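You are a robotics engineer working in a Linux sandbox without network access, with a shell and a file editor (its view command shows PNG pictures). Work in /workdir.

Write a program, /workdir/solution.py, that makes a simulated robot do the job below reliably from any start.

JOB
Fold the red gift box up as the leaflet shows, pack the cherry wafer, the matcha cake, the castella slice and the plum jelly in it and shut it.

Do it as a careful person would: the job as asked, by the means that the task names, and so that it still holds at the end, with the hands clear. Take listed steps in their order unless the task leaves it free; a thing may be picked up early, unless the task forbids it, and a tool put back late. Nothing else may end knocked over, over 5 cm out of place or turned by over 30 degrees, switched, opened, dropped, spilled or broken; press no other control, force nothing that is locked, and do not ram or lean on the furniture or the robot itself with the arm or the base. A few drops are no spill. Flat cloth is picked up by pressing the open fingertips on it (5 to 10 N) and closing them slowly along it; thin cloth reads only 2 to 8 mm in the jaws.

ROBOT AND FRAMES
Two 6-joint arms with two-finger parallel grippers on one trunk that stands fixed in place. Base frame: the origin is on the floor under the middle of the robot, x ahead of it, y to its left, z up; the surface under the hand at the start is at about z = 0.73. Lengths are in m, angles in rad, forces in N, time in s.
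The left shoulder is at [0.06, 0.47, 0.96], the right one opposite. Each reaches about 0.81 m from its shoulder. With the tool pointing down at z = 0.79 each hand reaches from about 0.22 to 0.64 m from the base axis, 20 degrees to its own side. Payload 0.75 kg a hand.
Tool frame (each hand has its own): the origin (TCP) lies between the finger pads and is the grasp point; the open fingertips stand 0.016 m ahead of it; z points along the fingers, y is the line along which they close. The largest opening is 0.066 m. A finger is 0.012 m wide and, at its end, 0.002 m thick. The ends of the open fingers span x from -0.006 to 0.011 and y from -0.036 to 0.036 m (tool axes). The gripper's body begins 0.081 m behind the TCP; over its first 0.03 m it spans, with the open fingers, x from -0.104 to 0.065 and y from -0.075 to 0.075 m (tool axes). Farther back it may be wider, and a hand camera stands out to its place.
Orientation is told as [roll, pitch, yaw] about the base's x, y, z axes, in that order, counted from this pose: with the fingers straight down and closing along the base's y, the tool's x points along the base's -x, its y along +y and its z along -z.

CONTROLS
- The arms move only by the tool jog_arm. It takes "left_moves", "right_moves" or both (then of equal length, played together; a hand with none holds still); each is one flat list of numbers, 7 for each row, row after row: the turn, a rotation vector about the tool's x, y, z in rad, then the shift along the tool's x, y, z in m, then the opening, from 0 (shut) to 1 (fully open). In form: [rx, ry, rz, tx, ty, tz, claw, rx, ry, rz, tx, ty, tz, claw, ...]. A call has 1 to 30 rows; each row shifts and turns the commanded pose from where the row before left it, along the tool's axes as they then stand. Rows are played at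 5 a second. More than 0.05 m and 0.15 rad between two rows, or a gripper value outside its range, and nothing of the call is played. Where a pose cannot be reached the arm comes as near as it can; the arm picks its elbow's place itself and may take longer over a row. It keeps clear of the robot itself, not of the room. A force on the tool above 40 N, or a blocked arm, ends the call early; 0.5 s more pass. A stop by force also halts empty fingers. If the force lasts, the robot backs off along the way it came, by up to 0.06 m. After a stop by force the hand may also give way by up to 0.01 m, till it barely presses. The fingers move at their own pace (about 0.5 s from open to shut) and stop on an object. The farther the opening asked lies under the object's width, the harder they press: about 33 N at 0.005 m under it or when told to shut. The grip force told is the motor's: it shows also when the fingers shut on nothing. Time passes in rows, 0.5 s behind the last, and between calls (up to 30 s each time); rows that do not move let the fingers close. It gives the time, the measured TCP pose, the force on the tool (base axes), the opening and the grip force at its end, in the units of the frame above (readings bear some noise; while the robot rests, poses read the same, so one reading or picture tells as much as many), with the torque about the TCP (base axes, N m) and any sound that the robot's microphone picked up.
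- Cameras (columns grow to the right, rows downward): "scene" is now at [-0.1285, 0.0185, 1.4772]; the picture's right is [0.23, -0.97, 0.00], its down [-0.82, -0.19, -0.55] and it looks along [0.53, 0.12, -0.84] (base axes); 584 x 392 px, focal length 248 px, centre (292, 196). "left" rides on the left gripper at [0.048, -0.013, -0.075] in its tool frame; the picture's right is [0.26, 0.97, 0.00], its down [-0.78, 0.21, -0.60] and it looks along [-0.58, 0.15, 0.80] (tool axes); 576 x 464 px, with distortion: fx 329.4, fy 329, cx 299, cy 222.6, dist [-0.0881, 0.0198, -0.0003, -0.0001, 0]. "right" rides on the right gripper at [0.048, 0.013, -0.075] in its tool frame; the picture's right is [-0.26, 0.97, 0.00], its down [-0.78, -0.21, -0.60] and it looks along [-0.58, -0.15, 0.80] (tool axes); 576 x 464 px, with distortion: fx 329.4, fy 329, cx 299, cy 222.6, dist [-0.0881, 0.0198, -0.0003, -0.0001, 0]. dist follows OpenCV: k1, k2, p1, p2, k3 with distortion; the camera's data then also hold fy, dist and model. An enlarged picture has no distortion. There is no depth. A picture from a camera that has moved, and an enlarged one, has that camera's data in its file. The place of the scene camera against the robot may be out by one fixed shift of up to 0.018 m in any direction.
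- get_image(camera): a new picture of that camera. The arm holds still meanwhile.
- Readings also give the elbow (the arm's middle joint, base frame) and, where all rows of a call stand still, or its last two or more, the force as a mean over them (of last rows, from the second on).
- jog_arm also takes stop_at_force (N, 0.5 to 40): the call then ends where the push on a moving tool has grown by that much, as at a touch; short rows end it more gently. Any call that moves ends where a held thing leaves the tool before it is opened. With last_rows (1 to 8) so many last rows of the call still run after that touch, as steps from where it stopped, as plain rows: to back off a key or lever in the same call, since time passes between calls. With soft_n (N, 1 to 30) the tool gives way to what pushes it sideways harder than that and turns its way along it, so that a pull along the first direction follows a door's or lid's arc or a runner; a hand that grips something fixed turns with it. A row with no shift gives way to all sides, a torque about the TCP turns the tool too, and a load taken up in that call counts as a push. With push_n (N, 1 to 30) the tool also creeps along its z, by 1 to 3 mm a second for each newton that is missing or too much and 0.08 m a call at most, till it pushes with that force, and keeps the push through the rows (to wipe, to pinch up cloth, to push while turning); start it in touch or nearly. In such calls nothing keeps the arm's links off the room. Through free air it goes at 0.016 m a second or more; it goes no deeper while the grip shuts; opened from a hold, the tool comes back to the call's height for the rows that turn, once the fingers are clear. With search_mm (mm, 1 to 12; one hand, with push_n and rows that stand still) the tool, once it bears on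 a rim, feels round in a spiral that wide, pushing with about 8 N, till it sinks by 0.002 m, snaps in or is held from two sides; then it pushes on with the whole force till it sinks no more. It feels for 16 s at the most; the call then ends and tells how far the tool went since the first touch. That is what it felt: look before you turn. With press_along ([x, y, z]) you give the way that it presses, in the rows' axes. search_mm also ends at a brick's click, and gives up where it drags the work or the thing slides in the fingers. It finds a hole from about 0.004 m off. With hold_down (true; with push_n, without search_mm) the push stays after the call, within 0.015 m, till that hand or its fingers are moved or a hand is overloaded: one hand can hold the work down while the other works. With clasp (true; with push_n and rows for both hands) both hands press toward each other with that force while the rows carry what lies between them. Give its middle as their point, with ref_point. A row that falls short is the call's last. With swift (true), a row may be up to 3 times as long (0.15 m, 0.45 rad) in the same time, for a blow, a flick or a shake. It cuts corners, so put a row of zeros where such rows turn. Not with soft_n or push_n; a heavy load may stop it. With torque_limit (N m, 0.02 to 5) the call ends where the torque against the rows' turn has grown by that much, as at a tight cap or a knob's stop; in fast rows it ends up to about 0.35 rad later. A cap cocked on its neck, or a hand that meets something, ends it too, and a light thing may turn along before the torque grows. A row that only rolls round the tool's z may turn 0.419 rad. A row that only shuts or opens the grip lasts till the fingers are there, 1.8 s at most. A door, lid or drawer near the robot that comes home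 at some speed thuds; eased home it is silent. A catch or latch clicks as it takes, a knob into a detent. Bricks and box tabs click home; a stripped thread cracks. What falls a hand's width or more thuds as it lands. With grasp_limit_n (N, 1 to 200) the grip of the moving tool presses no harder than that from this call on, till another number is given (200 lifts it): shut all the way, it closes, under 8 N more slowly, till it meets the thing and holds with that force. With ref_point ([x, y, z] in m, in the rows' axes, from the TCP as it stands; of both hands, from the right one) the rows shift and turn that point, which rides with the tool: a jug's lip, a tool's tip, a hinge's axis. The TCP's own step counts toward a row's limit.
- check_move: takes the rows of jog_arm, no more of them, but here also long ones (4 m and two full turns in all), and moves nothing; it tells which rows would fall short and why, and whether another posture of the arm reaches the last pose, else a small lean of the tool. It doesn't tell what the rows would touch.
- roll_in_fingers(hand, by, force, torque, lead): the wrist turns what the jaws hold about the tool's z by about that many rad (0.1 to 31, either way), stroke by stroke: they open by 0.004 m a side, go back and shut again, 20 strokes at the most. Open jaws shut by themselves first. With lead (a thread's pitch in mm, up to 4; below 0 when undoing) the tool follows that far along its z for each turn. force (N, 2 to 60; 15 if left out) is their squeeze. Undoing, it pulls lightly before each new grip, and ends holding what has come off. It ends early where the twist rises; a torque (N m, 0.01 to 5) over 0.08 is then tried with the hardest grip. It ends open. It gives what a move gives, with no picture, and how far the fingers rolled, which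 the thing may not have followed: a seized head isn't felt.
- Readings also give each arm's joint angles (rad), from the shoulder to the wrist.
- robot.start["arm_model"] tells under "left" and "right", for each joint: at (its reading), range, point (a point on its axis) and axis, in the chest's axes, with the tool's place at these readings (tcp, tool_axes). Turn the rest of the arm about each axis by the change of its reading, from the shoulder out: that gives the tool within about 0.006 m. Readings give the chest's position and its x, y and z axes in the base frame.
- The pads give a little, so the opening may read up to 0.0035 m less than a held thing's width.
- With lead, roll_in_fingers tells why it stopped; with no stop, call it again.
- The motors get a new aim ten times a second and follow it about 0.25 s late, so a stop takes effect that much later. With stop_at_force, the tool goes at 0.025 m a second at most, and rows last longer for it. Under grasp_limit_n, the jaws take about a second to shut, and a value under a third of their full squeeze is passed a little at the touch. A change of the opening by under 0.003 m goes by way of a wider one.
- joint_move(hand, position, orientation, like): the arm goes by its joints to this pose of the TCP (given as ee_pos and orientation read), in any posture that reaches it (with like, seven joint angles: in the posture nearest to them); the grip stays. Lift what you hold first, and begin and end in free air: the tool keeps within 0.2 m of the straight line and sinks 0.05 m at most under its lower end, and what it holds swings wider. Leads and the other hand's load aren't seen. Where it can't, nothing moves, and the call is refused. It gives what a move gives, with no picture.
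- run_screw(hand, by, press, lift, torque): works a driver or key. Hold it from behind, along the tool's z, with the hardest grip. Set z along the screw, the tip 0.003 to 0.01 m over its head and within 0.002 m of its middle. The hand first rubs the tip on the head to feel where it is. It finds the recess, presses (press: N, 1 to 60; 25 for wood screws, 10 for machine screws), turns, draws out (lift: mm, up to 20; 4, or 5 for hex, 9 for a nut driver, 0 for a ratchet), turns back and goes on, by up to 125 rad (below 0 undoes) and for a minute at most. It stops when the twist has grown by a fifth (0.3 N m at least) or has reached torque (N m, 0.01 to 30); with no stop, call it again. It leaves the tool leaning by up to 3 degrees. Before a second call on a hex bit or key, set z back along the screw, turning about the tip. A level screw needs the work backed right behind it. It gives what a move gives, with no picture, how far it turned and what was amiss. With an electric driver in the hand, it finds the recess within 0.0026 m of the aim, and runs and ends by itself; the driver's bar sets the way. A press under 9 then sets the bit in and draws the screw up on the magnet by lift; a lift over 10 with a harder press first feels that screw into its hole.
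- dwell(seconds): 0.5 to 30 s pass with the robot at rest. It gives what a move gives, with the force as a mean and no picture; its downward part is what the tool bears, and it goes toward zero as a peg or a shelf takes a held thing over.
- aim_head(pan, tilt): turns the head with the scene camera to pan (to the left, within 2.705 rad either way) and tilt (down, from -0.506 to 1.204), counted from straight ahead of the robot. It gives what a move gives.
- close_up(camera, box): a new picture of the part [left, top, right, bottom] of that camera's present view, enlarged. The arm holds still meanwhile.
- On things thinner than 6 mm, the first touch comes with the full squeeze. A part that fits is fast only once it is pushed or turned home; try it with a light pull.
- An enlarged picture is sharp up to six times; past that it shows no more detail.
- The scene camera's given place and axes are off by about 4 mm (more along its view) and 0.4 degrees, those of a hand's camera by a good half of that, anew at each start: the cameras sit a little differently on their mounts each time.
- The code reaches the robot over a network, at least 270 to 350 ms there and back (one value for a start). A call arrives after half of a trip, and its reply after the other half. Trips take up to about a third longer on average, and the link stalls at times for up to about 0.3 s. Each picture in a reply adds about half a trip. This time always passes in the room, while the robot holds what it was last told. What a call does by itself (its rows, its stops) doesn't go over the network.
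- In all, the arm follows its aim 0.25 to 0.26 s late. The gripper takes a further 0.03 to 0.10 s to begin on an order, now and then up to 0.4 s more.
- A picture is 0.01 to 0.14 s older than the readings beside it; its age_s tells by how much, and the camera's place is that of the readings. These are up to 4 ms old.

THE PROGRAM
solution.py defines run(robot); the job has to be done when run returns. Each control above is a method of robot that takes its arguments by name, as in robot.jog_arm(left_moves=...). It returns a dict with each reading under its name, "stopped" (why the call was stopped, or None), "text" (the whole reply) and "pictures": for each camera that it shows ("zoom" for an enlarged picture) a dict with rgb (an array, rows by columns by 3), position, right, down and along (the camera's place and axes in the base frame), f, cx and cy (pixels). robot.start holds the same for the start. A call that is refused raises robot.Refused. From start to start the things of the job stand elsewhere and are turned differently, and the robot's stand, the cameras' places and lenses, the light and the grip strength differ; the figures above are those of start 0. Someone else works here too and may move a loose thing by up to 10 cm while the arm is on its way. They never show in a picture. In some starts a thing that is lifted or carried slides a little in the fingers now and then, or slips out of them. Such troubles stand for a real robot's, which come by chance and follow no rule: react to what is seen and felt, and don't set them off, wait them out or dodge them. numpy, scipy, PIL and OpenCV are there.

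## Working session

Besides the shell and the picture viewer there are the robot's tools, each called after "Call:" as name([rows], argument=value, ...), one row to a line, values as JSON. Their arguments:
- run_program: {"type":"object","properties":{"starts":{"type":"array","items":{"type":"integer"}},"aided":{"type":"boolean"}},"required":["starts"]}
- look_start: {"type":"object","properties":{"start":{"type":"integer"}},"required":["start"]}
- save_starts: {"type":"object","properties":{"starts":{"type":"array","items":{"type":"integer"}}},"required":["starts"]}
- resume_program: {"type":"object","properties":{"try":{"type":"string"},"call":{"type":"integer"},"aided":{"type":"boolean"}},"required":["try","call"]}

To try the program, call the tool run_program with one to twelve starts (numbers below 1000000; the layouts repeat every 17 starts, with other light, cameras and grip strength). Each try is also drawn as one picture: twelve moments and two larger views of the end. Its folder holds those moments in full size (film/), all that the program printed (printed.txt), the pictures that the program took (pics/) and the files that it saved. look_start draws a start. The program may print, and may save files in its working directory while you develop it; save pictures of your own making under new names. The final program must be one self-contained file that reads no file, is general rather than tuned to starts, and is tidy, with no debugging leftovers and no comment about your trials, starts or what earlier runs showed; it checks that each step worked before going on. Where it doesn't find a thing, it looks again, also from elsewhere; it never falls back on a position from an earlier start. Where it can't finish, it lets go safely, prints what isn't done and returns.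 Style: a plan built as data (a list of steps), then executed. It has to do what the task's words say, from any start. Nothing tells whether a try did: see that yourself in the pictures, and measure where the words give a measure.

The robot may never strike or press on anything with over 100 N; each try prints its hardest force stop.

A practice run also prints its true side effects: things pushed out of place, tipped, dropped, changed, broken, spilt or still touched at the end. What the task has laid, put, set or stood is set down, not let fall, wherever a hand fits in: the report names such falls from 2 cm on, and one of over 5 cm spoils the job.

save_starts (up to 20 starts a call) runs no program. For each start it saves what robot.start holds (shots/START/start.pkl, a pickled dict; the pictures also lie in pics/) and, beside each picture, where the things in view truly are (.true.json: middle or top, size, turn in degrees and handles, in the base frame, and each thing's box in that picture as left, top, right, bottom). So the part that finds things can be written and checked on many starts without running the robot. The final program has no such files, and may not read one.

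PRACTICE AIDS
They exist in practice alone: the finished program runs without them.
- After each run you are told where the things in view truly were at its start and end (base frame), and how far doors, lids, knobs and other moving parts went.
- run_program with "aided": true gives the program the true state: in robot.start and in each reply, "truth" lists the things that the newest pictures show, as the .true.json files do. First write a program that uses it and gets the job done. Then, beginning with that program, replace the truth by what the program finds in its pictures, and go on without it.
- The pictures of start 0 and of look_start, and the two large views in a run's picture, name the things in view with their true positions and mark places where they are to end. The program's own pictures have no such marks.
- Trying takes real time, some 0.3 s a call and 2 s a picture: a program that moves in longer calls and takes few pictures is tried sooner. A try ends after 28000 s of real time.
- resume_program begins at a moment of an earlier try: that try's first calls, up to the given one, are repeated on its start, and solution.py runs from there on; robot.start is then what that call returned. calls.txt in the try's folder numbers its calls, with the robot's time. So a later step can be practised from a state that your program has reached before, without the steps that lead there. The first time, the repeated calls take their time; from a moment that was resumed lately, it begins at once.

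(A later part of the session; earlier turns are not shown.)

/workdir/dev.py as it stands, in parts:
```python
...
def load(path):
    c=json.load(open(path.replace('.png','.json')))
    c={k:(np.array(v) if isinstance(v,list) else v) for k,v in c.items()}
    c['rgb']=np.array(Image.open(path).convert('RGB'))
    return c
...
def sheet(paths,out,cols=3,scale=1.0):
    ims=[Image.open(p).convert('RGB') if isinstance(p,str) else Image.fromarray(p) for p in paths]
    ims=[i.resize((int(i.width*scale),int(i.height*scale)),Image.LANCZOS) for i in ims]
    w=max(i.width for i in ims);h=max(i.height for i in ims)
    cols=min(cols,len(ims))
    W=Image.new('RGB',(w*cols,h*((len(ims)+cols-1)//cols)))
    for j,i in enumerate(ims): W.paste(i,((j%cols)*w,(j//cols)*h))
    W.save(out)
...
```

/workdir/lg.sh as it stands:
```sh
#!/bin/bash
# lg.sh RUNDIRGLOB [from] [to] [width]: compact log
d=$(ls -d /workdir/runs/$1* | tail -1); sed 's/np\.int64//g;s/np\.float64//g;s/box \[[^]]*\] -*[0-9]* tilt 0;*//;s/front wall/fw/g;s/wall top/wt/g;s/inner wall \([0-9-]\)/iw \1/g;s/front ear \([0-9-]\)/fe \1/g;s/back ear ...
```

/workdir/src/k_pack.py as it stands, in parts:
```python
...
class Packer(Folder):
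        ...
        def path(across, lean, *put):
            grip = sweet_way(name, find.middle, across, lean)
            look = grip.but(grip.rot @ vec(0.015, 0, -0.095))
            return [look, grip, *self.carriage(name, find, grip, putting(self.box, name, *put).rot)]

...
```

```bash
cd /workdir; ./lg.sh 083_start72 1 182 210 | grep -v -E "crossing|crossed|^ place|^ slide"
```

```text
calib [0.4974 0.0159 6.1146] scene [-5.9 -2.9 -5.1 -4.9 -4.6 2.5] chi 38.20614223386467 190 shots [7, 7]
LOC [498. 16. -10.] mis 0.002 err [0. 0. 0.] 
== loosen the near side 68 #40 
 drag 0.0 [(0, -150, 22, 0), (0, 150, 22, -60)]
LOC [390. -3. -29.] mis 0.002 err [-0.7 -0.3 0.1] 
 staged 0.8 [('r', -50, 1), ('l', -116, -35, 22, -90), ('l', 40, 1, -40)]
heaved 142 #59 r lag [-18.8 -0.6 -13.1] w65.8 box [0.345, 0.005, 0.805] -34 tilt 52; Rside 38.5; Lside 5.1; back wall -2.1 
down 147 #60 r lag [-17. 5.7 0.1] w65.8 box [0.369, 0.004, 0.757] -26 tilt 17; Rside 19.1; back wall -3.3 
LOC [383. 10. -22.] mis 0.002 err [-0.9 -0.8 -0.1] *ns -0-2 fs 19-2
Could not yet loosen the near side: the pictures don't show it done.
== loosen the near side 162 #67 
 drag 0.0 [(0, -100, 36, 0), (-50, 150, 8, -60)]
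LOC [380. -17. -35.] mis 0.002 err [-0.9 -0.6 0.1] 
 staged 0.7 [('r', -50, 1), ('l', -116, -35, 22, -90), ('l', 40, -1, 40)]
heaved 228 #86 r lag [-35.7 -0.6 -7.5] w65.9 box [0.324, -0.001, 0.776] -46 tilt 50; Rside 40.4; back wall -1.7 
down 234 #87 r lag [-37.7 10. -0.9] w65.9 box [0.342, -0.002, 0.753] -36 tilt 22; Rside 37.2; back wall -3 
LOC [357. -5. -35.] mis 0.002 err [-1.1 0.2 0.1] *ns 0-0 fs 33-5
Could not yet loosen the near side: the pictures don't show it done.
== loosen the near side 248 #94 
 drag 0.0 [(0, -100, 8, 30), (0, 150, 8, -60)]
LOC [379. -19. -32.] mis 0.003 err [-1.2 -0.3 -0. ] fs 33-5
 staged 0.6 [('r', -25, 1), ('l', -116, -10, 22, -90), ('l', 0, 1, -40)]
heaved 311 #113 r lag [-25.2 0.5 -10.9] w65.8 box [0.34, -0.023, 0.801] -47 tilt 52; Lside 5.1; Rside 58.3 
down 316 #114 r lag [-6.3 2.7 0.2] w65.8 box [0.368, -0.023, 0.755] -34 tilt 17; Rside 39.1; back wall -3.4 
LOC [376. -19. -33.] mis 0.003 err [-0.8 -0.2 0.2] *ns -0-2 fs 39-11
Could not yet loosen the near side: the pictures don't show it done.
== loosen the near side 331 #121 
 staged 1.4 [('r', -25, 1), ('l', -116, -10, 22, -90), ('l', 40, 1, -40)]
heaved 363 #128 r lag [-25.6 0.1 -12.8] w66.0 box [0.339, -0.022, 0.798] -47 tilt 52; Lside 3.5; Rside 62 
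down 368 #129 r lag [-9.3 3.2 -1.1] w66.0 box [0.366, -0.022, 0.755] -35 tilt 17; Rside 39.1; back wall -3.4 
LOC [376. -16. -33.] mis 0.002 err [-1.5 -0.3 0.2] *ns -0+1 fs 39-8
Could not yet loosen the near side: the pictures don't show it done.
== loosen the near side 383 #136 
 staged 1.7 [('r', -50, 1), ('l', -116, -35, 22, -90), ('l', 0, 1, -40)]
heaved 415 #143 r lag [-41. 1.7 -8.1] w65.5 box [0.325, -0.014, 0.779] -49 tilt 51; Rside 45.5 
down 420 #144 r lag [-28.3 8.4 0.5] w65.8 box [0.339, -0.019, 0.752] -41 tilt 21; Rside 34.7; back wall -3.2 
LOC [348. -20. -40.] mis 0.002 err [-1.8 0.2 0. ] *ns 0+2
Could not yet loosen the near side: the pictures don't show it done.
== loosen the near side 434 #151 
 drag 0.0 [(50, -100, 36, 0), (-50, 150, 8, 0)]
LOC [403. -13. -33.] mis 0.003 err [-1.2 -0.1 0.1] 
 staged 1.9 [('r', -50, 1), ('l', -116, -35, 22, -120), ('l', 0, -1, 40)]
heaved 503 #170 r lag [-24.1 -0.1 -8.5] w63.6 box [0.374, -0.004, 0.805] -38 tilt 50; Lside 44.1; Rside 51.8; back wall 6.7 
down 508 #171 r lag [-0.9 -0.1 -2.2] w64.0 box [0.403, -0.019, 0.739] -34 tilt 4; Lside 4.1; Rside 45.1 
LOC [400. -13. -35.] mis 0.002 err [-1.3 -0.8 -0. ] *ns 12-3 fs 45+0
Could not yet loosen the near side: the pictures don't show it done.
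== loosen the near side 524 #178 
 staged 2.5 [('r', -50, 1), ('l', -116, -35, 22, -90), ('l', -40, 1, -40)]
heaved 558 #185 r lag [-30.8 -0.7 -9.4] w63.9 box [0.369, 0.0, 0.807] -40 tilt 52; Lside 46.9; Rside 50.3; back wall 8.5 
down 563 #186 r lag [ 0.1 1.5 -1. ] w63.7 box [0.4, -0.017, 0.742] -36 tilt 6; Lside 4.6 
LOC [398. -12. -36.] mis 0.002 err [-1.4 -0.3 -0.1] *ns 13-3
Could not yet loosen the near side: the pictures don't show it done.
== loosen the near side 578 #193 
 drag 0.0 [(50, -150, 22, 0), (-50, 220, 36, -60)]
LOC [383. -35. -35.] mis 0.002 err [-1.5 -0.3 0.1] 
 staged 1.7 [('r', 0, 1), ('l', -116, 15, 22, -90), ('l', 40, -1, 40)]
heaved 648 #212 r lag [-29.4 -0.6 -13.2] w64.3 box [0.354, -0.021, 0.803] -39 tilt 51; Lside 47.9; Rside 55.3; back wall 13.2 
down 653 #213 r lag [ 0.3 1. -1.1] w63.6 box [0.382, -0.039, 0.743] -37 tilt 7; Lside 6.4; Rside 45.1; Lwing 2.1 
LOC [380. -34. -36.] mis 0.002 err [-1.6 -0.2 -0.1] *ns 15-2
== stand the near side up 668 #220 
 staged 0.1 [('l', 40, -1, 40), ('r', 60, -10, 8, 60)]
scoop 690 #227 l lag [-1.2 -0.6 2.7] w2.2 Lside 46 
free 711 #234 l lag [-0. 0. -0.5] w35.5 Lside 62 
LOC [382. -36. -36.] mis 0.003 err [-1. -0.4 -0.1] *ns 62+1
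== stand the far side up 719 #239 
 staged 0.3 [('l', 'near side', 50, -1, 30), ('r', -30, -1, -20)]
tipped 742 #246 l lag [-0.6 0.1 -1.2] w2.1 box [0.379, -0.038, 0.746] -36 tilt 7; back wall 3.6; lid 2.9 
scoop 750 #249 r lag [ 0.1 1. -0.9] w1.6 Rside 47.4 
free 776 #259 r lag [ 0.8 0.4 -0. ] w35.1 Rside 57.4; Lside 61.5 
LOC [380. -39. -36.] mis 0.002 err [-1.2 0.3 -0.1] *fs 57-0
== crease the near side 783 #262 
 staged 0.4 [('l', 'left', 50, -1, 30), ('r', (25.0), -70, 36, 30)]
short 7.8 809 #268 l lag [-3.7 1.2 5.8] w42.9 Lbe -17.8; Lside 144.5; Lfe -17.5 
short 4.6 812 #270 l lag [-2.1 1.1 4.4] w43.0 Lbe -26; Lside 147.5; Lfe -25.7 
short 2.1 815 #272 l lag [-1.2 1.4 3.1] w42.9 Lbe -32.2; Lside 149.4; Lfe -31.7 
short 0.5 819 #274 l lag [-0.4 1.7 2.4] w42.1 Lbe -41.4; Lside 151.7; Lfe -41 
over 823 #275 l lag [0. 1.7 1.9] w42.1 Lbe -45.1; Lside 152.2; Lfe -45 
free 827 #276 l lag [3.5 1.1 2.4] w40.5 Lbe -22.4; Lfe -22.3 
LOC [383. -36. -36.] mis 0.003 err [-0.8 0.6 0.1] *ns 91-0 *nfe -22+1 *nbe -22+1
== crease the far side 841 #282 
 staged 0.0 [('r', 'right', -50, 1, 15), ('l', (-25.0), 70, 36, -60)]
short 11.8 866 #288 r lag [6.7 1. 5.5] w40.5 Rside 143.4; Rfe -19.7; Rbe -19.6 
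short 8.7 870 #290 r lag [5.7 1. 4. ] w41.0 Rside 146.5; Rfe -27.9; Rbe -27.9 
short 7.5 873 #292 r lag [5.2 1. 3.5] w41.1 Rside 147.5; Rfe -30.6; Rbe -30.5 
short 2.0 876 #294 r lag [3.9 0.8 0.6] w40.8 Rside 153.3; Rfe -53; Rbe -53 
short -2.5 880 #296 r lag [ 2.7 0.7 -1.7] w40.9 Rfe -66.6; Rside 157.3; Rbe -66.5 
over 884 #297 r lag [ 2.3 0.5 -2.1] w40.9 Rfe -69.2; Rside 157.9; Rbe -69.2 
free 888 #298 r lag [-0.9 1.5 -1.3] w39.9 Rside 94.1; Rfe -37.7; Rbe -37.7 
LOC [383. -40. -37.] mis 0.002 err [-0.7 -0.2 -0. ] *ns 90-1 *nfe -22+2 *nbe -22+1 *fs 94+0 *ffe -38-0 *fbe -38+1
== fold the near front ear in 900 #304 Lbe -22.4 
LOC [420. -19. -35.] mis 0.004 err [-1. 0.3 0. ] 
 staged 0.0 [('r', 1), ('l', 0, 170, 22, -30)]
fold 957 #321 r lag [ 1.5 1.3 -1. ] w2.2 Lfe 147.4 
free 963 #324 r lag [1.8 1.9 0.2] w35.1 
LOC [421. -21. -35.] mis 0.003 err [-0.8 0.2 -0.1] *nfe 86+0
== fold the far front ear in 976 #329 
 staged 0.0 [('r', -1), ('l', 0, 210, 22, -30)]
fold 1010 #337 r lag [ 3.1 -2.7 -1.8] w2.0 Rfe 147.7; Rside 92.3 
free 1016 #340 r lag [-1.7 1.6 0.7] w35.4 Rside 91.9 
LOC [421. -23. -35.] mis 0.002 err [-1.2 -0.7 0.2] *ffe 87+0
== fold the near back ear in 1026 #345 
 staged 0.0 [('l', 1), ('r', 0, -160, 8, 60)]
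fold 1059 #353 l lag [-0.5 3.6 0.6] w2.4 Lbe 157.2 
free 1066 #356 l lag [-0. 2.3 -0. ] w35.1 
LOC [420. -22. -35.] mis 0.002 err [-1.3 -0.6 0.1] *nbe 92-0
== fold the far back ear in 1075 #361 
LOC [379. 81. -15.] mis 0.002 err [-0.8 -0.4 0.1] 
 staged 0.0 [('l', 1), ('r', 0, -160, 8, 0)]
fold 1135 #378 l lag [-1.5 2.7 -1. ] w2.3 box [0.377, 0.079, 0.733] -15 tilt 1; Rbe 155.3; Rside 89.9; Lbe 92.4 
free 1143 #381 l lag [-0.1 1.4 3.6] w35.1 
LOC [377. 82. -14.] mis 0.002 err [-1.4 -0.1 0. ] *fbe 91+1
== stand the fw up 1152 #386 Lbe 92.3 
LOC [379. 43. -19.] mis 0.002 err [-1.4 -0.1 -0.1] 
 staged 0.0 [('l', 'near side', 50, 1, 0), ('r', -40, 1, -20)]
tipped 1195 #400 l lag [1.4 2.8 2.5] w2.0 box [0.38, 0.042, 0.739] -20 tilt 4; Lbe 92.3 
scoop 1203 #403 r lag [-2.4 0.3 -0.3] w2.1 box [0.38, 0.042, 0.733] -19 tilt 1; Lbe 92.3; iw 15.3; wt 15.2; fw 13.8 
front 1212 #405 r lag [-1.3 -0.2 -0.2] w2.0 Lbe 92.3; wt 4.7; Lfe 89.2; fw 84.7; Rfe 89.4 
LOC [381. 45. -19.] mis 0.000 err [-1.5 0.5 -0.2] *fw 47+2 wt 3-2
== roll the inner wall over 1230 #414 wt 2.6 
LOC [398. -18. -35.] mis 0.001 err [-1.5 0.2 -0.3] 
 staged 0.0 [('r', 25, 1, -30), ('l', -65, 25, 0, 1, -76)]
rolled 1280 #429 r lag [15.6 12.6 25.3] w24.1 wt 75.5; iw 11; fw 89.1; Rfe 89.6; Lbe 73.4; Lfe 107.6; Lside 92.1 
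LOC [421. 17. -25.] mis 0.011 err [-0.1 0.9 0. ] *fw 50+17 wt 44-52 nbe 80+2
Could not yet roll the inner wall over: the inner wall has caught on the ears.
== roll the inner wall over 1295 #437 Lbe 80.3; wt 44.5; fw 50.4 
LOC [440. -40. -30.] mis 0.011 err [-0.7 -0.6 -0.1] fw 50+18 wt 44-51
 staged 0.0 [('r', 25, 1, -15), ('l', -65, 40, 0, 1, -76)]
rolled 1343 #452 r lag [ 1. 3.9 21.1] w25.3 iw 6.9; Rfe 115.3; wt 105.8; fw 53.2; Lfe 115.2 
FAULT stopped in row 4 (right hand): the force on the tool passed its limit at 41 N (the readings are from after the stop); the commanded pose is now the measured one
LOC [445. -30. -28.] mis 0.007 err [-0.5 0.4 -0. ] *fw 51-13 wt 61-19 iw 3+54 nfe 87-6
Could not yet roll the inner wall over: a move ended early (stopped in row 4 (right hand): the force on the tool passed its limit at 41 N (the readings are from after the stop); the commanded pose is now the me
== roll the inner wall over 1360 #463 iw 3; wt 60.9; fw 50.6; Rfe 87.5; Lfe 87.3 
 staged 0.5 [('r', 25, 1, -15), ('l', -65, 40, 0, -1, -76)]
rolled 1386 #469 r lag [3.1 0.8 1.9] w52.2 iw 8.1; Rfe 88.7; wt 92.9; fw 72; Lfe 88.5 
squeezed 1392 #471 r lag [ 2.5 2.9 11.7] w50.1 Rfe 89.9; iw 31.2; fw 67.4; wt 82.4; Lfe 89.5 
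squeezed 1396 #472 r lag [ 2.9 1.5 10.3] w49.5 Rfe 96.3; iw 30.1; fw 65.9; wt 83.5; Lfe 98.2 
squeezed 1400 #473 r lag [2.7 0.2 9.4] w49.7 Rfe 89.3; iw 28.1; fw 64.4; wt 85.1; Lfe 89.6 
squeezed 1404 #474 r lag [ 2.6 -1. 8.1] w49.0 Rfe 88.5; iw 26.1; fw 62.7; wt 86.9; Lfe 88.9 
LOC [ 377. -171. -12.] mis 0.005 err [5.4 0.1 1. ] *fw 50+52 wt 61-16 iw 13+47 nfe 87-7 nw 1-7 fs 90-7 fw 0+6
== press the tabs home 1419 #482 box [0.368, -0.174, 0.746] -13 tilt 5; iw 12.8; wt 61; fw 50.4; Lfe 87.4; Rfe 87.5; Rside 90.3 
 staged 0.0 [('r', -50, 0, 0, -1, -76)]
LOC [ 382. -164. -13.] mis 0.011 err [ 5.6 -0.4 1.2] fw 51+39 wt 61+28 iw 13+78 nw 1-6 fs 90-6 fw 0+4
Could not yet press the tabs home: the box has been moved.
== press the tabs home 1435 #488 box [0.372, -0.166, 0.745] -14 tilt 5; iw 13.1; wt 61; fw 51; Lfe 87.4; Rfe 87.5; Rside 90.3 
 staged 0.0 [('r', -50, 0, 0, 1, -76)]
tabs 1450 #493 r lag [0.6 4.6 5.7] w0.2 box [0.377, -0.162, 0.746] -12 tilt 9; iw 26; Lfe 102.6; wt 95.8; fw 38.9; Lside 90.9; Rfe 102.6; Rside 90.9 
tabs 1453 #495 r lag [0.4 5. 5.4] w0.2 box [0.376, -0.162, 0.746] -12 tilt 9; iw 26.2; Lfe 110.4; wt 95.8; fw 39.1; Lside 90.9; Rfe 110.4; Rside 90.9 
tabs 1458 #497 r lag [-0.4 5. 5.3] w0.2 box [0.375, -0.162, 0.746] -11 tilt 9; iw 26.2; Lfe 111.9; wt 96; fw 38.7; Rfe 111.9; Rside 90.8 
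tabs 1466 #502 r lag [-5. -3.5 -7.2] w0.2 box [0.37, -0.161, 0.745] -11 tilt 9; Lfe 88.4; iw 13.4; wt 58.6; fw 40; Lside 92; Rfe 87.3; Rside 90.8 
tabs 1470 #504 r lag [-5.4 -3.5 -7.4] w0.2 box [0.37, -0.161, 0.745] -11 tilt 9; Lfe 88.3; iw 13.4; wt 58.6; fw 40; Lside 92; Rfe 87.3; Rside 90.8 
tabs 1474 #506 r lag [-5.6 -3.9 -7. ] w0.2 box [0.369, -0.161, 0.745] -10 tilt 9; Lfe 88.3; iw 13.4; wt 58.6; fw 40; Lside 91.9; Rfe 87.3; Rside 90.8 
tabs 1483 #511 r lag [-6. -7.4 -9. ] w0.2 box [0.364, -0.162, 0.745] -10 tilt 10; Lfe 87; iw 12.9; wt 56.2; fw 38.6; Rfe 87.2; Rside 90.7 
tabs 1486 #513 r lag [ -6. -6.9 -10.6] w0.2 box [0.362, -0.162, 0.745] -10 tilt 10; Lfe 88.3; iw 12.9; wt 56.1; fw 39.2; Rfe 87.2; Lside 92; Rside 90.7 
```

```bash
cd /workdir; for d in runs/08[013]*; do r=$(basename $d); n=$(grep -n "== roll the" $d/log.txt | head -1 | cut -d: -f1); [ -z "$n" ] && continue; echo -n "${r:0:3}_${r##*start} "; ./lg.sh $r $n '$' 400 | awk '/^LOC/{l=$0} /^ staged/{s=$0} /^rolled/{print l, s, $0; exit}' | sed -E 's/LOC (\[[^]]*\]).* staged/\1/; s/\(.[lr]., (-?[0-9]+, -?[0-9]+, -?[0-9]+)\), \(.*\)\] rolled [0-9]+ #[0-9]+/\1]/' | cut -c1-170; done
```

```text
080_23 [358. -42. -20.] 0.0 [25, 1, -30] r lag [ 1.5 -0.8 8.6] w25.2 wt 97.8; Rfe 90; iw 34; fw 90.5; Rside 90; Lside 90; Lfe 90 
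080_27 [397. -22. 5.] 0.1 [25, 1, 0] r lag [ 5.2 2. 14.1] w26.1 wt 76.7; iw 37.2; Rfe 94.5; fw 90.6; Rside 87.8; Lfe 94.5; Lside 87.8 
080_32 [380. -98. -30.] 0.0 [25, 1, -30] r lag [1.5 0.2 7.5] w24.6 wt 95.1; Rfe 89.5; iw 41.7; fw 88.4; Lbe 96.9; Rside 90; Lfe 89.5; Lside 90.1 
080_33 [358. -62. -15.] 0.1 [25, 1, -30] r lag [ 1.1 -1.8 7.1] w24.5 wt 51.6; iw 89.4; Rfe 92.7; fw 90.6; Rside 86; Lfe 92.7; Lside 86 
080_34 [397. -18. 5.] 0.1 [25, 1, 0] r lag [ 2.9 0.4 11.8] w25.5 wt 94.3; iw 22.1; fw 90.5; Rfe 90; Lfe 90; Lside 91.6 
080_35 [397. -19. 4.] 0.1 [25, 1, 0] r lag [ 4.6 1.3 12.1] w25.5 wt 70; iw 51.4; Rfe 94.1; fw 90.6; Lfe 94.1; Lside 87.1 
080_37 [357. -83. -9.] 0.1 [25, 1, -30] r lag [ 2. -1.5 8.2] w24.5 Rfe 89.5; wt 96.2; iw 39.6; fw 88; Rside 90.1; Lfe 89.5; Lside 90.1 
080_39 [397. -39. -29.] 0.0 [25, 1, -30] r lag [-2.1 1.7 9.4] w27.9 wt 98.1; iw 25.6; Rfe 90; fw 90.5; back wall 2.4; Rside 90; Lfe 90; Lside 90.1 
080_41 [ 379. -100. -35.] 0.0 [25, 1, -30] l lag [-0.7 1.2 5.3] w23.9 wt 96.7; iw 48.7; fw 88.3; back wall 1.9; Rbe 92.9; Lside 90.2; Rside 91.2; Rfe 89.6 
080_43 [358. -0. -29.] 0.1 [25, 1, -30] l lag [ 1. 2.1 10.1] w24.4 wt 94.8; iw 39.6; fw 88.9; Rbe 84.7; Lside 90; Rfe 89.6; Rside 90.4 
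080_45 [401. -81. -24.] 0.0 [25, 1, -30] l lag [3.3 2.2 6.7] w24.7 Lfe 90; wt 97.8; iw 39.5; fw 90.5; Lbe 91; Lside 90.2; Rfe 90; Rside 90.2 
080_46 [378. -39. -25.] 0.0 [25, 1, -30] r lag [-0.2 1.6 9.9] w26.4 wt 95.7; iw 28.8; Rfe 93.3; fw 90.6; back wall 1.6; Lbe 92.2; Rside 90.3; Lfe 93.3; Lside 90.3 
081_47 [381. -61. 0.] 0.1 [25, 1, -15] l lag [ 4.3 1.7 10.5] w25.4 wt 97.6; Lfe 89.9; iw 27.3; fw 90.4; Rfe 89.9; Rside 90.4 
081_48 [377. -60. 0.] 0.1 [25, 1, -15] r lag [ 1.2 1.1 10.6] w25.2 wt 97.2; iw 27; Rfe 89.7; fw 90.1; Rside 90; Lfe 89.7; Lside 90 
081_50 [357. -60. -14.] 0.1 [25, 1, -30] r lag [1.4 0.3 9. ] w25.5 wt 98.2; Rfe 90; iw 30.8; fw 90.5; Rside 90.2; Lfe 90; Lside 90.1 
081_51 [398. -21. 4.] 0.1 [25, 1, 0] r lag [ 3.8 -0. 9. ] w24.9 wt 93.9; iw 33.2; fw 88.7; Rfe 90.7; Lfe 90.9; Rside 89.6; Lside 89.6 
081_52 [377. -20. -24.] 0.1 [25, 1, -30] r lag [ 2. 2.3 12. ] w26.4 wt 76.8; iw 47.5; Rfe 93.8; fw 90.6; Lbe 81.8; Rside 87.9; Lfe 93.8; Lside 87.9 
081_53 [358. 21. -29.] 0.1 [25, 1, -30] r lag [ 1.5 1.8 11.9] w24.7 Rfe 89.5; wt 96.5; iw 31.9; fw 88.4; Lfe 89.5; Lside 90.3 
081_54 [380. -61. 0.] 0.1 [25, 1, -15] r lag [ 3. -0.5 9. ] w24.7 wt 34.1; iw 101; Rfe 90; fw 90.5; Rbe 91.8; Lfe 91.9; Lside 84.7 
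081_55 [400. -21. 5.] 0.1 [25, 1, 0] r lag [ 3.8 3.5 17.4] w27.0 iw 67.1; fw 90.8; Rfe 96.2; Lfe 94.3; Rside 85.8; Lside 84.7 
081_56 [401. -43. -30.] 0.0 [25, 1, -30] r lag [1.8 1.5 8.1] w24.5 Rfe 90.2; wt 96.6; iw 37.6; fw 90.2; Lfe 90.1; Lside 90.4 
081_58 [ 381. -100. -35.] 0.0 [25, 1, -30] l lag [2.1 2.9 9.8] w24.5 wt 97.6; iw 35.7; fw 88.5; back wall 1.6; Lbe 91.1; Lside 90.3; Rside 91; Rfe 89.6 
081_59 [ 399. -101. -35.] 0.0 [25, 1, -30] l lag [ 2. 3.7 11.1] w25.2 Lfe 89.9; wt 98; iw 28.2; fw 90.5; Rbe 92.7; Lside 90; Rside 90.4; Rfe 90.8 
081_62 [360. -80. -10.] 0.1 [25, 1, -30] l lag [ 3.6 5.9 26.9] w25.9 wt 42; iw 51.3; Lfe 114.9; fw 92.5; Rfe 111.2; Rside 83.1 
083_63 [378. -40. -25.] 0.1 [25, 1, -30] r lag [1.9 0.3 7.9] w23.0 wt 97.1; Rfe 89.7; iw 39.2; fw 90.1; Lbe 92.8; Lside 90; Lfe 89.7 
083_64 [377. -62. 0.] 0.1 [25, 1, -15] l lag [ 0.7 -0.3 6.6] w24.3 wt 75.9; iw 63.3; Lfe 89.6; fw 89.8; Rfe 92.2; Rside 87.9 
083_65 [357. -60. -14.] 0.1 [25, 1, -30] r lag [2.3 4.8 8.4] w24.6 wt 94.2; Rfe 89.5; iw 41.4; fw 87.8; Lbe 97.6; Lside 91.7; Rside 89.6; Lfe 89.6 
083_66 [ 379. -102. -34.] 0.0 [25, 1, -30] r lag [2.1 2.4 6.9] w24.0 Rfe 89.5; wt 96.6; iw 44.2; fw 88.7; Rside 90; Lfe 89.6; Lside 91.6 
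083_67 [357. -58. -14.] 0.1 [25, 1, -30] r lag [ 5.4 1.5 11.7] w24.6 wt 95; Rfe 89.8; iw 32.4; fw 90.3; Rbe 92; Lfe 89.8; Lside 90.1 
083_68 [399. -18. 5.] 0.1 [25, 1, 0] r lag [ 4.8 -0.1 10.4] w25.2 wt 96.6; iw 23.5; Rfe 91; fw 90.5; Lfe 91; Lside 90.2 
083_72 [398. -18. -35.] 0.0 [25, 1, -30] r lag [15.6 12.6 25.3] w24.1 wt 75.5; iw 11; fw 89.1; Rfe 89.6; Lbe 73.4; Lfe 107.6; Lside 92.1 
083_73 [400. -41. -29.] 0.0 [25, 1, -30] r lag [3.3 2.4 9.6] w24.3 wt 97.6; Rfe 90.4; iw 32.7; fw 90.5; Lbe 92.2; Rside 90.2; Lfe 90.4; Lside 90.4 
083_75 [381. -99. -35.] 0.0 [25, 1, -30] l lag [ 1.7 4.3 10. ] w26.9 wt 74.7; iw 60.2; Lfe 89.4; fw 87.6; Rbe 90.8; Lside 88.1; Rfe 89.6; Rside 91.8 
083_76 [ 382. -100. -35.] 0.0 [25, 1, -30] l lag [1.2 1.3 7.8] w24.8 Lfe 90.6; wt 96.8; iw 39; fw 90.5; Lside 90.3; Rfe 90.4; Rside 90.2 
083_77 [357. -0. -30.] 0.1 [25, 1, -30] l lag [-0.2 1. 7.5] w25.2 wt 98.1; Lfe 90; iw 36.8; fw 90.5; Rbe 84; Lbe 87.2; Lside 90; Rfe 90; Rside 90 
083_79 [359. -80. -10.] 0.1 [25, 1, -30] l lag [3.6 0.2 7.6] w25.3 Lfe 89.6; wt 69.3; iw 70.6; fw 89.9; Rfe 89.6; Rside 91.8 
```

```bash
cd /workdir; cat src/f_box.py | sed -n 1,60p; ls runs/083_start72/pics | sed -n 1,200p | grep png | tr '\n' ' ' | cut -c1-1500; cat dev.py
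```

```text
from e_robot import *  # DEV
# ----------------------------------------------------------------- the box

def both(half):
    """A symmetric outline from its half with positive u."""
    return half + [(-u, v) for u, v in half[::-1]]


# Each panel of the flat blank: its parent, a point of its crease, the way out from there, and its outline (mm).
PANELS = {
    "floor": (None, (0, 0), (0, 0), both([(91.6, -81.7), (91.6, 81.6)])),
    "front wall": ("floor", (0, -81.7), (0, -1), both([(92.5, -81.7), (93.4, -130)])),
    "wall top": ("front wall", (0, -130), (0, -1), both([(89.3, -130), (88.9, -136.5)])),
    "inner wall": ("wall top", (0, -136.5), (0, -1), both([(88.9, -136.5), (86.3, -183.2)])),
    "back wall": ("floor", (0, 81.6), (0, 1), both([(91.7, 81.6), (91.7, 129.4)])),
    "lid": ("back wall", (0, 129.4), (0, 1), both([(87.9, 129.4), (87.9, 282.6)])),
    "flap": ("lid", (0, 282.6), (0, 1), both([(82.4, 282.6), (70.8, 323.3)])),
}
for _side, _s in (("near", -1), ("far", 1)):
    for _name, _parent, _point, _out, _outline in (
            ("side", "floor", (91.6, 0), (1, 0), [(91.6, -79), (139.9, -79), (139.9, 79), (91.6, 79)]),
            ("front ear", _side + " side", (91.6, -78.2), (0, -1),
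             [(95.2, -78.2), (95.2, -138.6), (128.1, -138.6), (138, -118.5), (138, -78.2)]),
            ("back ear", _side + " side", (91.6, 78.2), (0, 1),
             [(95.1, 78.2), (95.1, 134.1), (127.9, 134.1), (138, 113.9), (138, 78.2)]),
            ("wing", "lid", (87, 220), (1, 0),
             [(87, 276.7), (127.3, 261.1), (127.3, 180.3), (118.7, 163.3), (108.6, 148.7), (99.6, 140.4),
              (87, 136.7)])):
        PANELS[_side + " " + _name] = (_parent, (_s * _point[0], _point[1]), (_s * _out[0], _out[1]),
                                       [(_s * u, v) for u, v in _outline])


class Box:
    """The box as it lies: the floor's place and the angle of each crease (degrees).

    The lid lies to the robot's left (side 1) or right (side -1). Places are told as if it lay to the left, and u runs
    away from the robot, so that both cases read the same."""

    def __init__(self, side, place, angles=None):
        self.side, self.place = side, np.array(place, float)
        self.angles = dict.fromkeys(PANELS, 0.0) if angles is None else dict(angles)
        self.front_hand, self.lid_hand = HANDS[::-side]
        self.basis = turn(UP * place[2]) * vec(1, side, 1)[:, None]
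        self.origin = vec(place[0], side * place[1], TABLE)
        self.frames = {"floor": (self.basis, self.origin + UP * CARD / 2)}

    def at(self, place):
        return Box(self.side, place, self.angles)

    def moved(self, shift):
        return self.at(self.place + shift * (1, self.side, 0))

    def bent(self, changes):
        return Box(self.side, self.place, {**self.angles, **changes})

    def point(self, u, v, z=0.0):
        return self.origin + self.basis @ vec(u, v, z) * MM

    def tipped(self, way, v, angle):
        """A waypoint after turning about the line across the box at v; over 0 degrees the box's front end rises."""
000_left.png 000_right.png 000_scene.png 004_scene.png 005_zoom.png 007_left.png 010_left.png 012_left.png 015_left.png 017_left.png 020_left.png 022_left.png 026_right.png 029_right.png 031_right.png 034_right.png 036_right.png 039_right.png 041_right.png 045_scene.png 046_zoom.png 047_scene.png 048_zoom.png 051_zoom.png 064_scene.png 065_zoom.png 068_zoom.png 085_scene.png 086_zoom.png 089_zoom.png 1004_scene.png 1005_zoom.png 1006_scene.png 1007_zoom.png 1008_scene.png 1009_zoom.png 100_scene.png 1010_zoom.png 101_zoom.png 103_zoom.png 119_scene.png 120_zoom.png 122_zoom.png 133_scene.png 134_zoom.png 136_zoom.png 150_scene.png 151_zoom.png 153_zoom.png 167_scene.png 168_zoom.png 170_zoom.png 184_scene.png 185_zoom.png 187_zoom.png 197_scene.png 198_zoom.png 200_zoom.png 214_scene.png 215_zoom.png 217_zoom.png 230_scene.png 231_zoom.png 233_zoom.png 243_scene.png 244_zoom.png 246_zoom.png 259_scene.png 260_zoom.png 262_zoom.png 279_scene.png 280_zoom.png 284_zoom.png 303_scene.png 304_zoom.png 306_zoom.png 324_scene.png 325_zoom.png 327_zoom.png 347_scene.png 348_zoom.png 350_zoom.png 356_scene.png 357_zoom.png 359_zoom.png 373_scene.png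 374_zoom.png 376_zoom.png 389_scene.png 390_zoom.png 392_zoom.png 405_scene.png 406_zoom.png 408_zoom.png 414_scene.png 415_zoom.png 417_zoom.png 430_scene.png 431_zoom.png 433_zoom.png 
import json,numpy as np,cv2
from PIL import Image
def load(path):
    c=json.load(open(path.replace('.png','.json')))
    c={k:(np.array(v) if isinstance(v,list) else v) for k,v in c.items()}
    c['rgb']=np.array(Image.open(path).convert('RGB'))
    return c
def proj(c,X):
    d=np.asarray(X)-c['position']
    z=d@c['along'];x=d@c['right']/z;y=d@c['down']/z
    if 'dist' in c:
        k1,k2,p1,p2,k3=c['dist'];r2=x*x+y*y;s=1+k1*r2+k2*r2*r2+k3*r2**3
        x,y=x*s+2*p1*x*y+p2*(r2+2*x*x),y*s+p1*(r2+2*y*y)+2*p2*x*y
    return np.stack([c['cx']+c['f']*x,c['cy']+c.get('fy',c['f'])*y],-1)
def rect(c,o,yaw,ur,vr,z,s=3):
    v=np.arange(vr[1],vr[0],-1/s)/1000;u=np.arange(ur[1],ur[0],-1/s)/1000
    V,U=np.meshgrid(v,u)
    X=np.stack([o[0]+U*np.cos(yaw)-V*np.sin(yaw),o[1]+U*np.sin(yaw)+V*np.cos(yaw),0*U+z],-1)
    p=(proj(c,X)-0.5).astype(np.float32)
    return cv2.remap(c['rgb'],p[...,0],p[...,1],cv2.INTER_CUBIC)
def sheet(paths,out,cols=3,scale=1.0):
    ims=[Image.open(p).convert('RGB') if isinstance(p,str) else Image.fromarray(p) for p in paths]
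    ims=[i.resize((int(i.width*scale),int(i.height*scale)),Image.LANCZOS) for i in ims]
    w=max(i.width for i in ims);h=max(i.height for i in ims)
    cols=min(cols,len(ims))
    W=Image.new('RGB',(w*cols,h*((len(ims)+cols-1)//cols)))
    for j,i in enumerate(ims): W.paste(i,((j%cols)*w,(j//cols)*h))
    W.save(out)
if __name__=='__main__':
    import sys
    sheet(sys.argv[3:],'/workdir/pics/s.png',int(sys.argv[1]),float(sys.argv[2]))
```

```bash
cd /workdir; ls runs/083_start72/v4[0-9][0-9].pkl | tr '\n' ' '; sed -n 420,438p runs/083_start72/calls.txt | tr '\n' ';'; cat > /tmp/vz.py <<'E'
import sys,pickle;sys.path.insert(0,'/workdir')
from exp import *
from dev import sheet
ims=[pickle.load(open('/workdir/runs/'+a+'.pkl','rb'))[0]['rgb'] for a in sys.argv[2:]]
sheet(ims,'/workdir/pics/s.png',2,float(sys.argv[1]))
E
python3 /tmp/vz.py 1.1 083_start72/v422 083_start72/v437 083_start72/v463 083_start72/v482; cat src/f_sight.py
```

```text
runs/083_start72/v414.pkl runs/083_start72/v423.pkl runs/083_start72/v437.pkl runs/083_start72/v446.pkl runs/083_start72/v463.pkl runs/083_start72/v482.pkl runs/083_start72/v488.pkl 420 1249.3 s jog_arm;421 1253.6 s jog_arm;422 1254.0 s get_image;423 1254.4 s close_up;424 1262.7 s jog_arm;425 1263.1 s close_up;426 1265.9 s jog_arm;427 1270.2 s jog_arm;428 1276.8 s jog_arm;429 1279.6 s dwell;430 1281.0 s jog_arm;431 1283.5 s jog_arm;432 1284.8 s jog_arm;433 1286.4 s jog_arm;434 1291.3 s jog_arm;435 1294.6 s jog_arm;436 1295.0 s get_image;437 1295.4 s close_up;438 1304.7 s jog_arm;from f_box import *  # DEV
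# --------------------------------------------- finding the part-folded box

UTMOST = 104                                    # degrees: no crease rests farther bent than this
SHADES = 24                                     # kinds of pixel: so many shades of red, then these three
GREEN, CREAM, ELSE = SHADES, SHADES + 1, SHADES + 2
BARE, CUT = len(PANELS), len(PANELS) + 1        # parts of a drawing: each panel's face, then these two
SHADING = 0.5 * np.minimum(np.abs(np.subtract.outer(*[np.arange(SHADES)] * 2)) / 4, 1)
PLAIN = np.clip(np.arange(SHADES) / 6 - 0.6, 0.1, 1)    # the darkest reds may be the card's shadow on the table
MISMATCH = np.array([[0.0] * SHADES + [1.0, 1.4, 0.3]] * len(PANELS)
                    + [[*PLAIN, 0.0, 1.1, 0.3], [0.6] * SHADES + [1.0, 0.0, 0.25]])


def cut_edges(name):
    """Which edges of a panel's outline are cut, not creased."""
    outline = np.array(PANELS[name][3])
    middles = (outline + np.roll(outline, -1, 0)) / 2
    creases = [(point, out) for other, (parent, point, out, _) in PANELS.items() if parent and name in (other, parent)]
    return np.all([np.abs((middles - point) @ out) > 2 for point, out in creases], 0)


CUTS = [cut_edges(name) for name in PANELS]


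def table_green(view):
    """Mask of what has the table's green."""
    tint = np.log((view.smooth[..., 1] + 8) / (view.smooth[..., 0] + 8))
    light = view.smooth[..., 1]
    bright = (light > 0.6 * np.percentile(light, 90)) & ~view.card()
    if not bright.any():
        return bright
    return (tint > 0.45 * np.median(tint[bright])) & (light > 0.42 * np.median(light[bright]))


class Sight:
    """Fits a box to a picture by drawing it and counting the pixels that don't suit their part of the drawing."""

    def __init__(self, view):
        self.view = view
        green, yellow = table_green(view) & ~sweet_mask(view, "matcha cake"), view.smooth[..., :2].sum(2)
        cream = yellow > 1.06 * cv2.morphologyEx(yellow, cv2.MORPH_OPEN, np.ones((9, 9)))
        shade = np.clip(np.log(view.smooth[..., 0] / 255 + 1e-3) / 0.09 + SHADES, 0, SHADES - 1)
        self.kinds = np.select([view.card(), green, cream & (yellow > 0.55 * np.percentile(yellow, 90))],
                               [shade, GREEN, CREAM], ELSE).astype(np.uint8)

    def back_to_front(self, corners, normals):
        """An order of the panels in which none hides a later one."""
        heights = np.stack([(outline @ normals.T).T[:, [0] * (8 - len(outline)) + list(range(len(outline)))]
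                            for outline in corners], 1)
        heights -= np.diagonal(heights[..., 0])[:, None, None]
        over = (heights.min(2) > -2.5 * MM) | (heights.max(2) < 2.5 * MM).T
        waits, order = (over & ~over.T).astype(int), []
        for _ in corners:
            order.append(np.argmin(waits.sum(0)))
            waits[order[-1]] = 0
            waits[order[-1], order[-1]] = 99
        return order

    def draw(self, box):
        drawing = np.full(self.kinds.shape, BARE, np.uint8)
        corners = [box.outline(name) for name in PANELS]
        normals = np.array([box.frame(name)[0][:, 2] for name in PANELS])
        normals *= np.sign(((self.view.place - [outline[0] for outline in corners]) * normals).sum(1))[:, None]
        for k in self.back_to_front(corners, normals):
            slab = corners[k] + normals[k] * vec(1, -1)[:, None, None] * CARD / 2
            face, back = np.round((self.view.project(slab) - 0.5) * 16).astype(np.int32)
            cv2.fillConvexPoly(drawing, cv2.convexHull(np.vstack([face, back])), int(k), 8, 4)
            for a in np.flatnonzero(CUTS[k]) - len(face):
                cv2.fillConvexPoly(drawing, np.array([face[a], face[a + 1], back[a + 1], back[a]]), CUT, 8, 4)
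            cv2.fillConvexPoly(drawing, face, int(k), 8, 4)
        return drawing

    def counts(self, box):
        return cv2.calcHist([self.draw(box), self.kinds], [0, 1], None, MISMATCH.shape,
                            [0, MISMATCH.shape[0], 0, MISMATCH.shape[1]])

    def cost(self, box):
        counts = self.counts(box)
        return (counts * MISMATCH).sum() + (counts[:BARE, :SHADES] @ SHADING).min(1).sum()

    def misfit(self, box):
        """The share of the box's pixels that show the table, or card just beside it."""
        drawn = (self.draw(box) != BARE).astype(np.uint8)
        beside = cv2.dilate(drawn, np.ones((15, 15))) > drawn
        wrong = ((drawn > 0) & (self.kinds == GREEN)).sum() + (beside & (self.kinds > 6) & (self.kinds < SHADES)).sum()
        return wrong / drawn.sum() if drawn.any() else 1.0

    def search(self, box, spread):
        """The box shifted, and turned by up to so many degrees, to where its outline covers the red best."""
        def small(mask):
            return cv2.resize(mask.astype(np.float32), None, fx=0.5, fy=0.5, interpolation=cv2.INTER_AREA)

        red, middle, best = small(self.kinds < SHADES), box.point(0, 60), (0.0, box)
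        red = cv2.copyMakeBorder(red, *[40] * 4, cv2.BORDER_CONSTANT)
        for angle in np.radians(np.arange(-spread, spread + 1, 4)):
            turned = box.at(box.place + (0, 0, angle))
            turned = turned.moved(middle - turned.point(0, 60))
            shape = small(self.draw(turned) != BARE)
            shape = (2 * shape - cv2.dilate(shape, np.ones((7, 7)))) / max(shape.sum(), 1)
            x, y, w, h = cv2.boundingRect((shape != 0).astype(np.uint8))
            if w:
                _, score, _, at = cv2.minMaxLoc(cv2.matchTemplate(red, shape[y:y + h, x:x + w], cv2.TM_CCORR))
                if score > best[0]:
                    pixel = self.view.project(middle) + 2 * (vec(*at) - (x, y) - 40)
                    best = (score, turned.moved(self.view.on_level(pixel, TABLE) - middle))
        return best[1]

    def scan(self, box, names):
        """The box where it lies, with some creases at the angles that suit the picture best."""
        return min((box.bent(dict(zip(names, angles))) for angles in product(range(0, 91, 15), repeat=len(names))),
                   key=self.cost)

    def edge_shifts(self, box, other):
        """How far, in pixels, points on the cut edges move across these edges from one drawing to another."""
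        shifts = []
        for name, cut in zip(PANELS, CUTS):
            ends, moved = (self.view.project(each.outline(name)) for each in (box, other))
            along, move = np.roll(ends, -1, 0) - ends, moved - ends
            across = along[:, ::-1] * (1, -1) / np.sqrt(np.linalg.norm(along, axis=1, keepdims=True) + 1e-9)
            shifts += [((move + s * (np.roll(move, -1, 0) - move)) * across).sum(1)[cut] for s in (0.2, 0.8)]
        return np.concatenate(shifts)

    def fit(self, box, loose, scanned=()):
        """The box's place and the angles of the loose creases; the scanned ones may be at any angle."""
        first = np.r_[box.place, [box.angles[name] for name in loose]]
        trust = np.array([0.0] * 3 + [1.5 if name in scanned else 5.0 for name in loose])
        units = np.r_[MM, MM, 0.006, [2.0] * len(loose)]

        def made(x):
            return Box(box.side, x[:3], {**box.angles, **dict(zip(loose, x[3:]))})

        def cost(x):
            return self.cost(made(x)) + trust @ np.abs(x - first) + 1e3 * np.maximum(x[3:] - UTMOST, 0).sum()

        def coupled(x, count):
            """Steps of one of the first so many values each, which the others make up for as well as they can."""
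            jac = np.stack([self.edge_shifts(made(x), made(x + step)) for step in np.diag(units)[:count]], 1)
            spread = np.linalg.inv(jac.T @ jac + np.diag(1 + 20 * trust[:count]))
            return np.pad(spread / np.diag(spread)[:, None], ((0, 0), (0, len(x) - count))) * units

        def sweep(x, names, reach):
            for name in names:
                k, least = 3 + loose.index(name), -45 if "ear" in name.split() else 0
                angles = np.arange(max(x[k] - reach, least), min(x[k] + reach, UTMOST), 2)
                x = min([x] + [np.r_[x[:k], a, x[k + 1:]] for a in angles], key=cost)
            return x

        def refine(x, sizes):
            return descend(cost, x, [*coupled(x, len(x)), *np.diag(units)], sizes)

        sides = [name for name in ("near side", "far side") if name in loose and box.angles[name] > 10]
        x = descend(cost, first, [*coupled(first, 3), *np.diag(units)[:3]], (4, 2, 1))
        for _ in range(2):
            x = refine(sweep(sweep(x, scanned, 150), sides, 24), (2, 1))
        kick = np.r_[3 * MM * np.cos(x[2]), 3 * MM * np.sin(x[2]), np.zeros(len(x) - 2)]
        x = min([x] + [refine(sweep(x + s * kick, sides, 10), (1,)) for s in (1, -1) if sides], key=cost)
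        return made(refine(x, (0.5,)))Traceback (most recent call last):
  File "/tmp/vz.py", line 4, in <module>
    ims=[pickle.load(open('/workdir/runs/'+a+'.pkl','rb'))[0]['rgb'] for a in sys.argv[2:]]
                     ~~~~^^^^^^^^^^^^^^^^^^^^^^^^^^^^^^^^
FileNotFoundError: [Errno 2] No such file or directory: '/workdir/runs/083_start72/v422.pkl'
```

```bash
cd /workdir; python3 /tmp/vz.py 1.1 083_start72/v423 083_start72/v437 083_start72/v463 083_start72/v482; ls runs/083_start72/film; ./lg.sh 081_start62 '1' '$' 200 | grep -A14 -m1 "== roll"
```

```text
00_0s.png
01_668s.png
02_1554s.png
03_1754s.png
04_1914s.png
05_2034s.png
06_2145s.png
07_2253s.png
08_2327s.png
09_2389s.png
10_2460s.png
11_2529s.png
== roll the inner wall over 793 #293 iw 8.5; fw 46.3 
 place 1.6 -> 0.2 [ 0.36 -0.08 -10.001]
 slide ('far side', -40, 1, 30, 'left') 0.0
LOC [360. -80. -10.] mis 0.001 err [-0.8 -0. 0.2] 
 staged 0.1 [('l', 25, 1, -30), ('r', -65, 10, 30, 1, -76)]
rolled 839 #308 l lag [ 3.6 5.9 26.9] w25.9 wt 42; iw 51.3; Lfe 114.9; fw 92.5; Rfe 111.2; Rside 83.1 
FAULT stopped in row 4 (left hand): the force on the tool passed its limit at 40 N (the readings are from after the stop); the commanded pose is now the measured one
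LOC [360. -78. -10.] mis 0.002 err [-0.2 0.3 0.1] *fw 52+0 wt 21+68 iw 27+65 lid -0-5 ns 84+0
Could not yet roll the inner wall over: a move ended early (stopped in row 4 (left hand): the force on the tool passed its limit at 40 N (the readings are from after the stop); the commanded pose is n
== roll the inner wall over 856 #319 iw 26.8; wt 21.2 
 staged 0.5 [('l', 25, 1, -30), ('r', -65, 10, 30, -1, -76)]
rolled 880 #325 l lag [ 3.7 -5.2 0.2] w24.7 Lfe 88.3; fw 81.5; wt 15.3; iw 20; Rbe 92.5; Rfe 88.1; Rside 83.1 
squeezed 886 #327 l lag [ 9.3 -4.4 9.9] w7.3 Lfe 88.6; fw 83.5; wt 5; Rbe 92.5; iw 19.8; Rfe 88.5; Rside 83.1 
FAULT stopped in row 7 (right hand): the force on the tool passed its limit at 40 N (the readings are from after the stop); the commanded pose is now the measured one
LOC [359. -64. -4.] mis 0.011 err [-0.5 -0.4 -0.1] *fw 52-27 wt 9+36 iw 26+37
```

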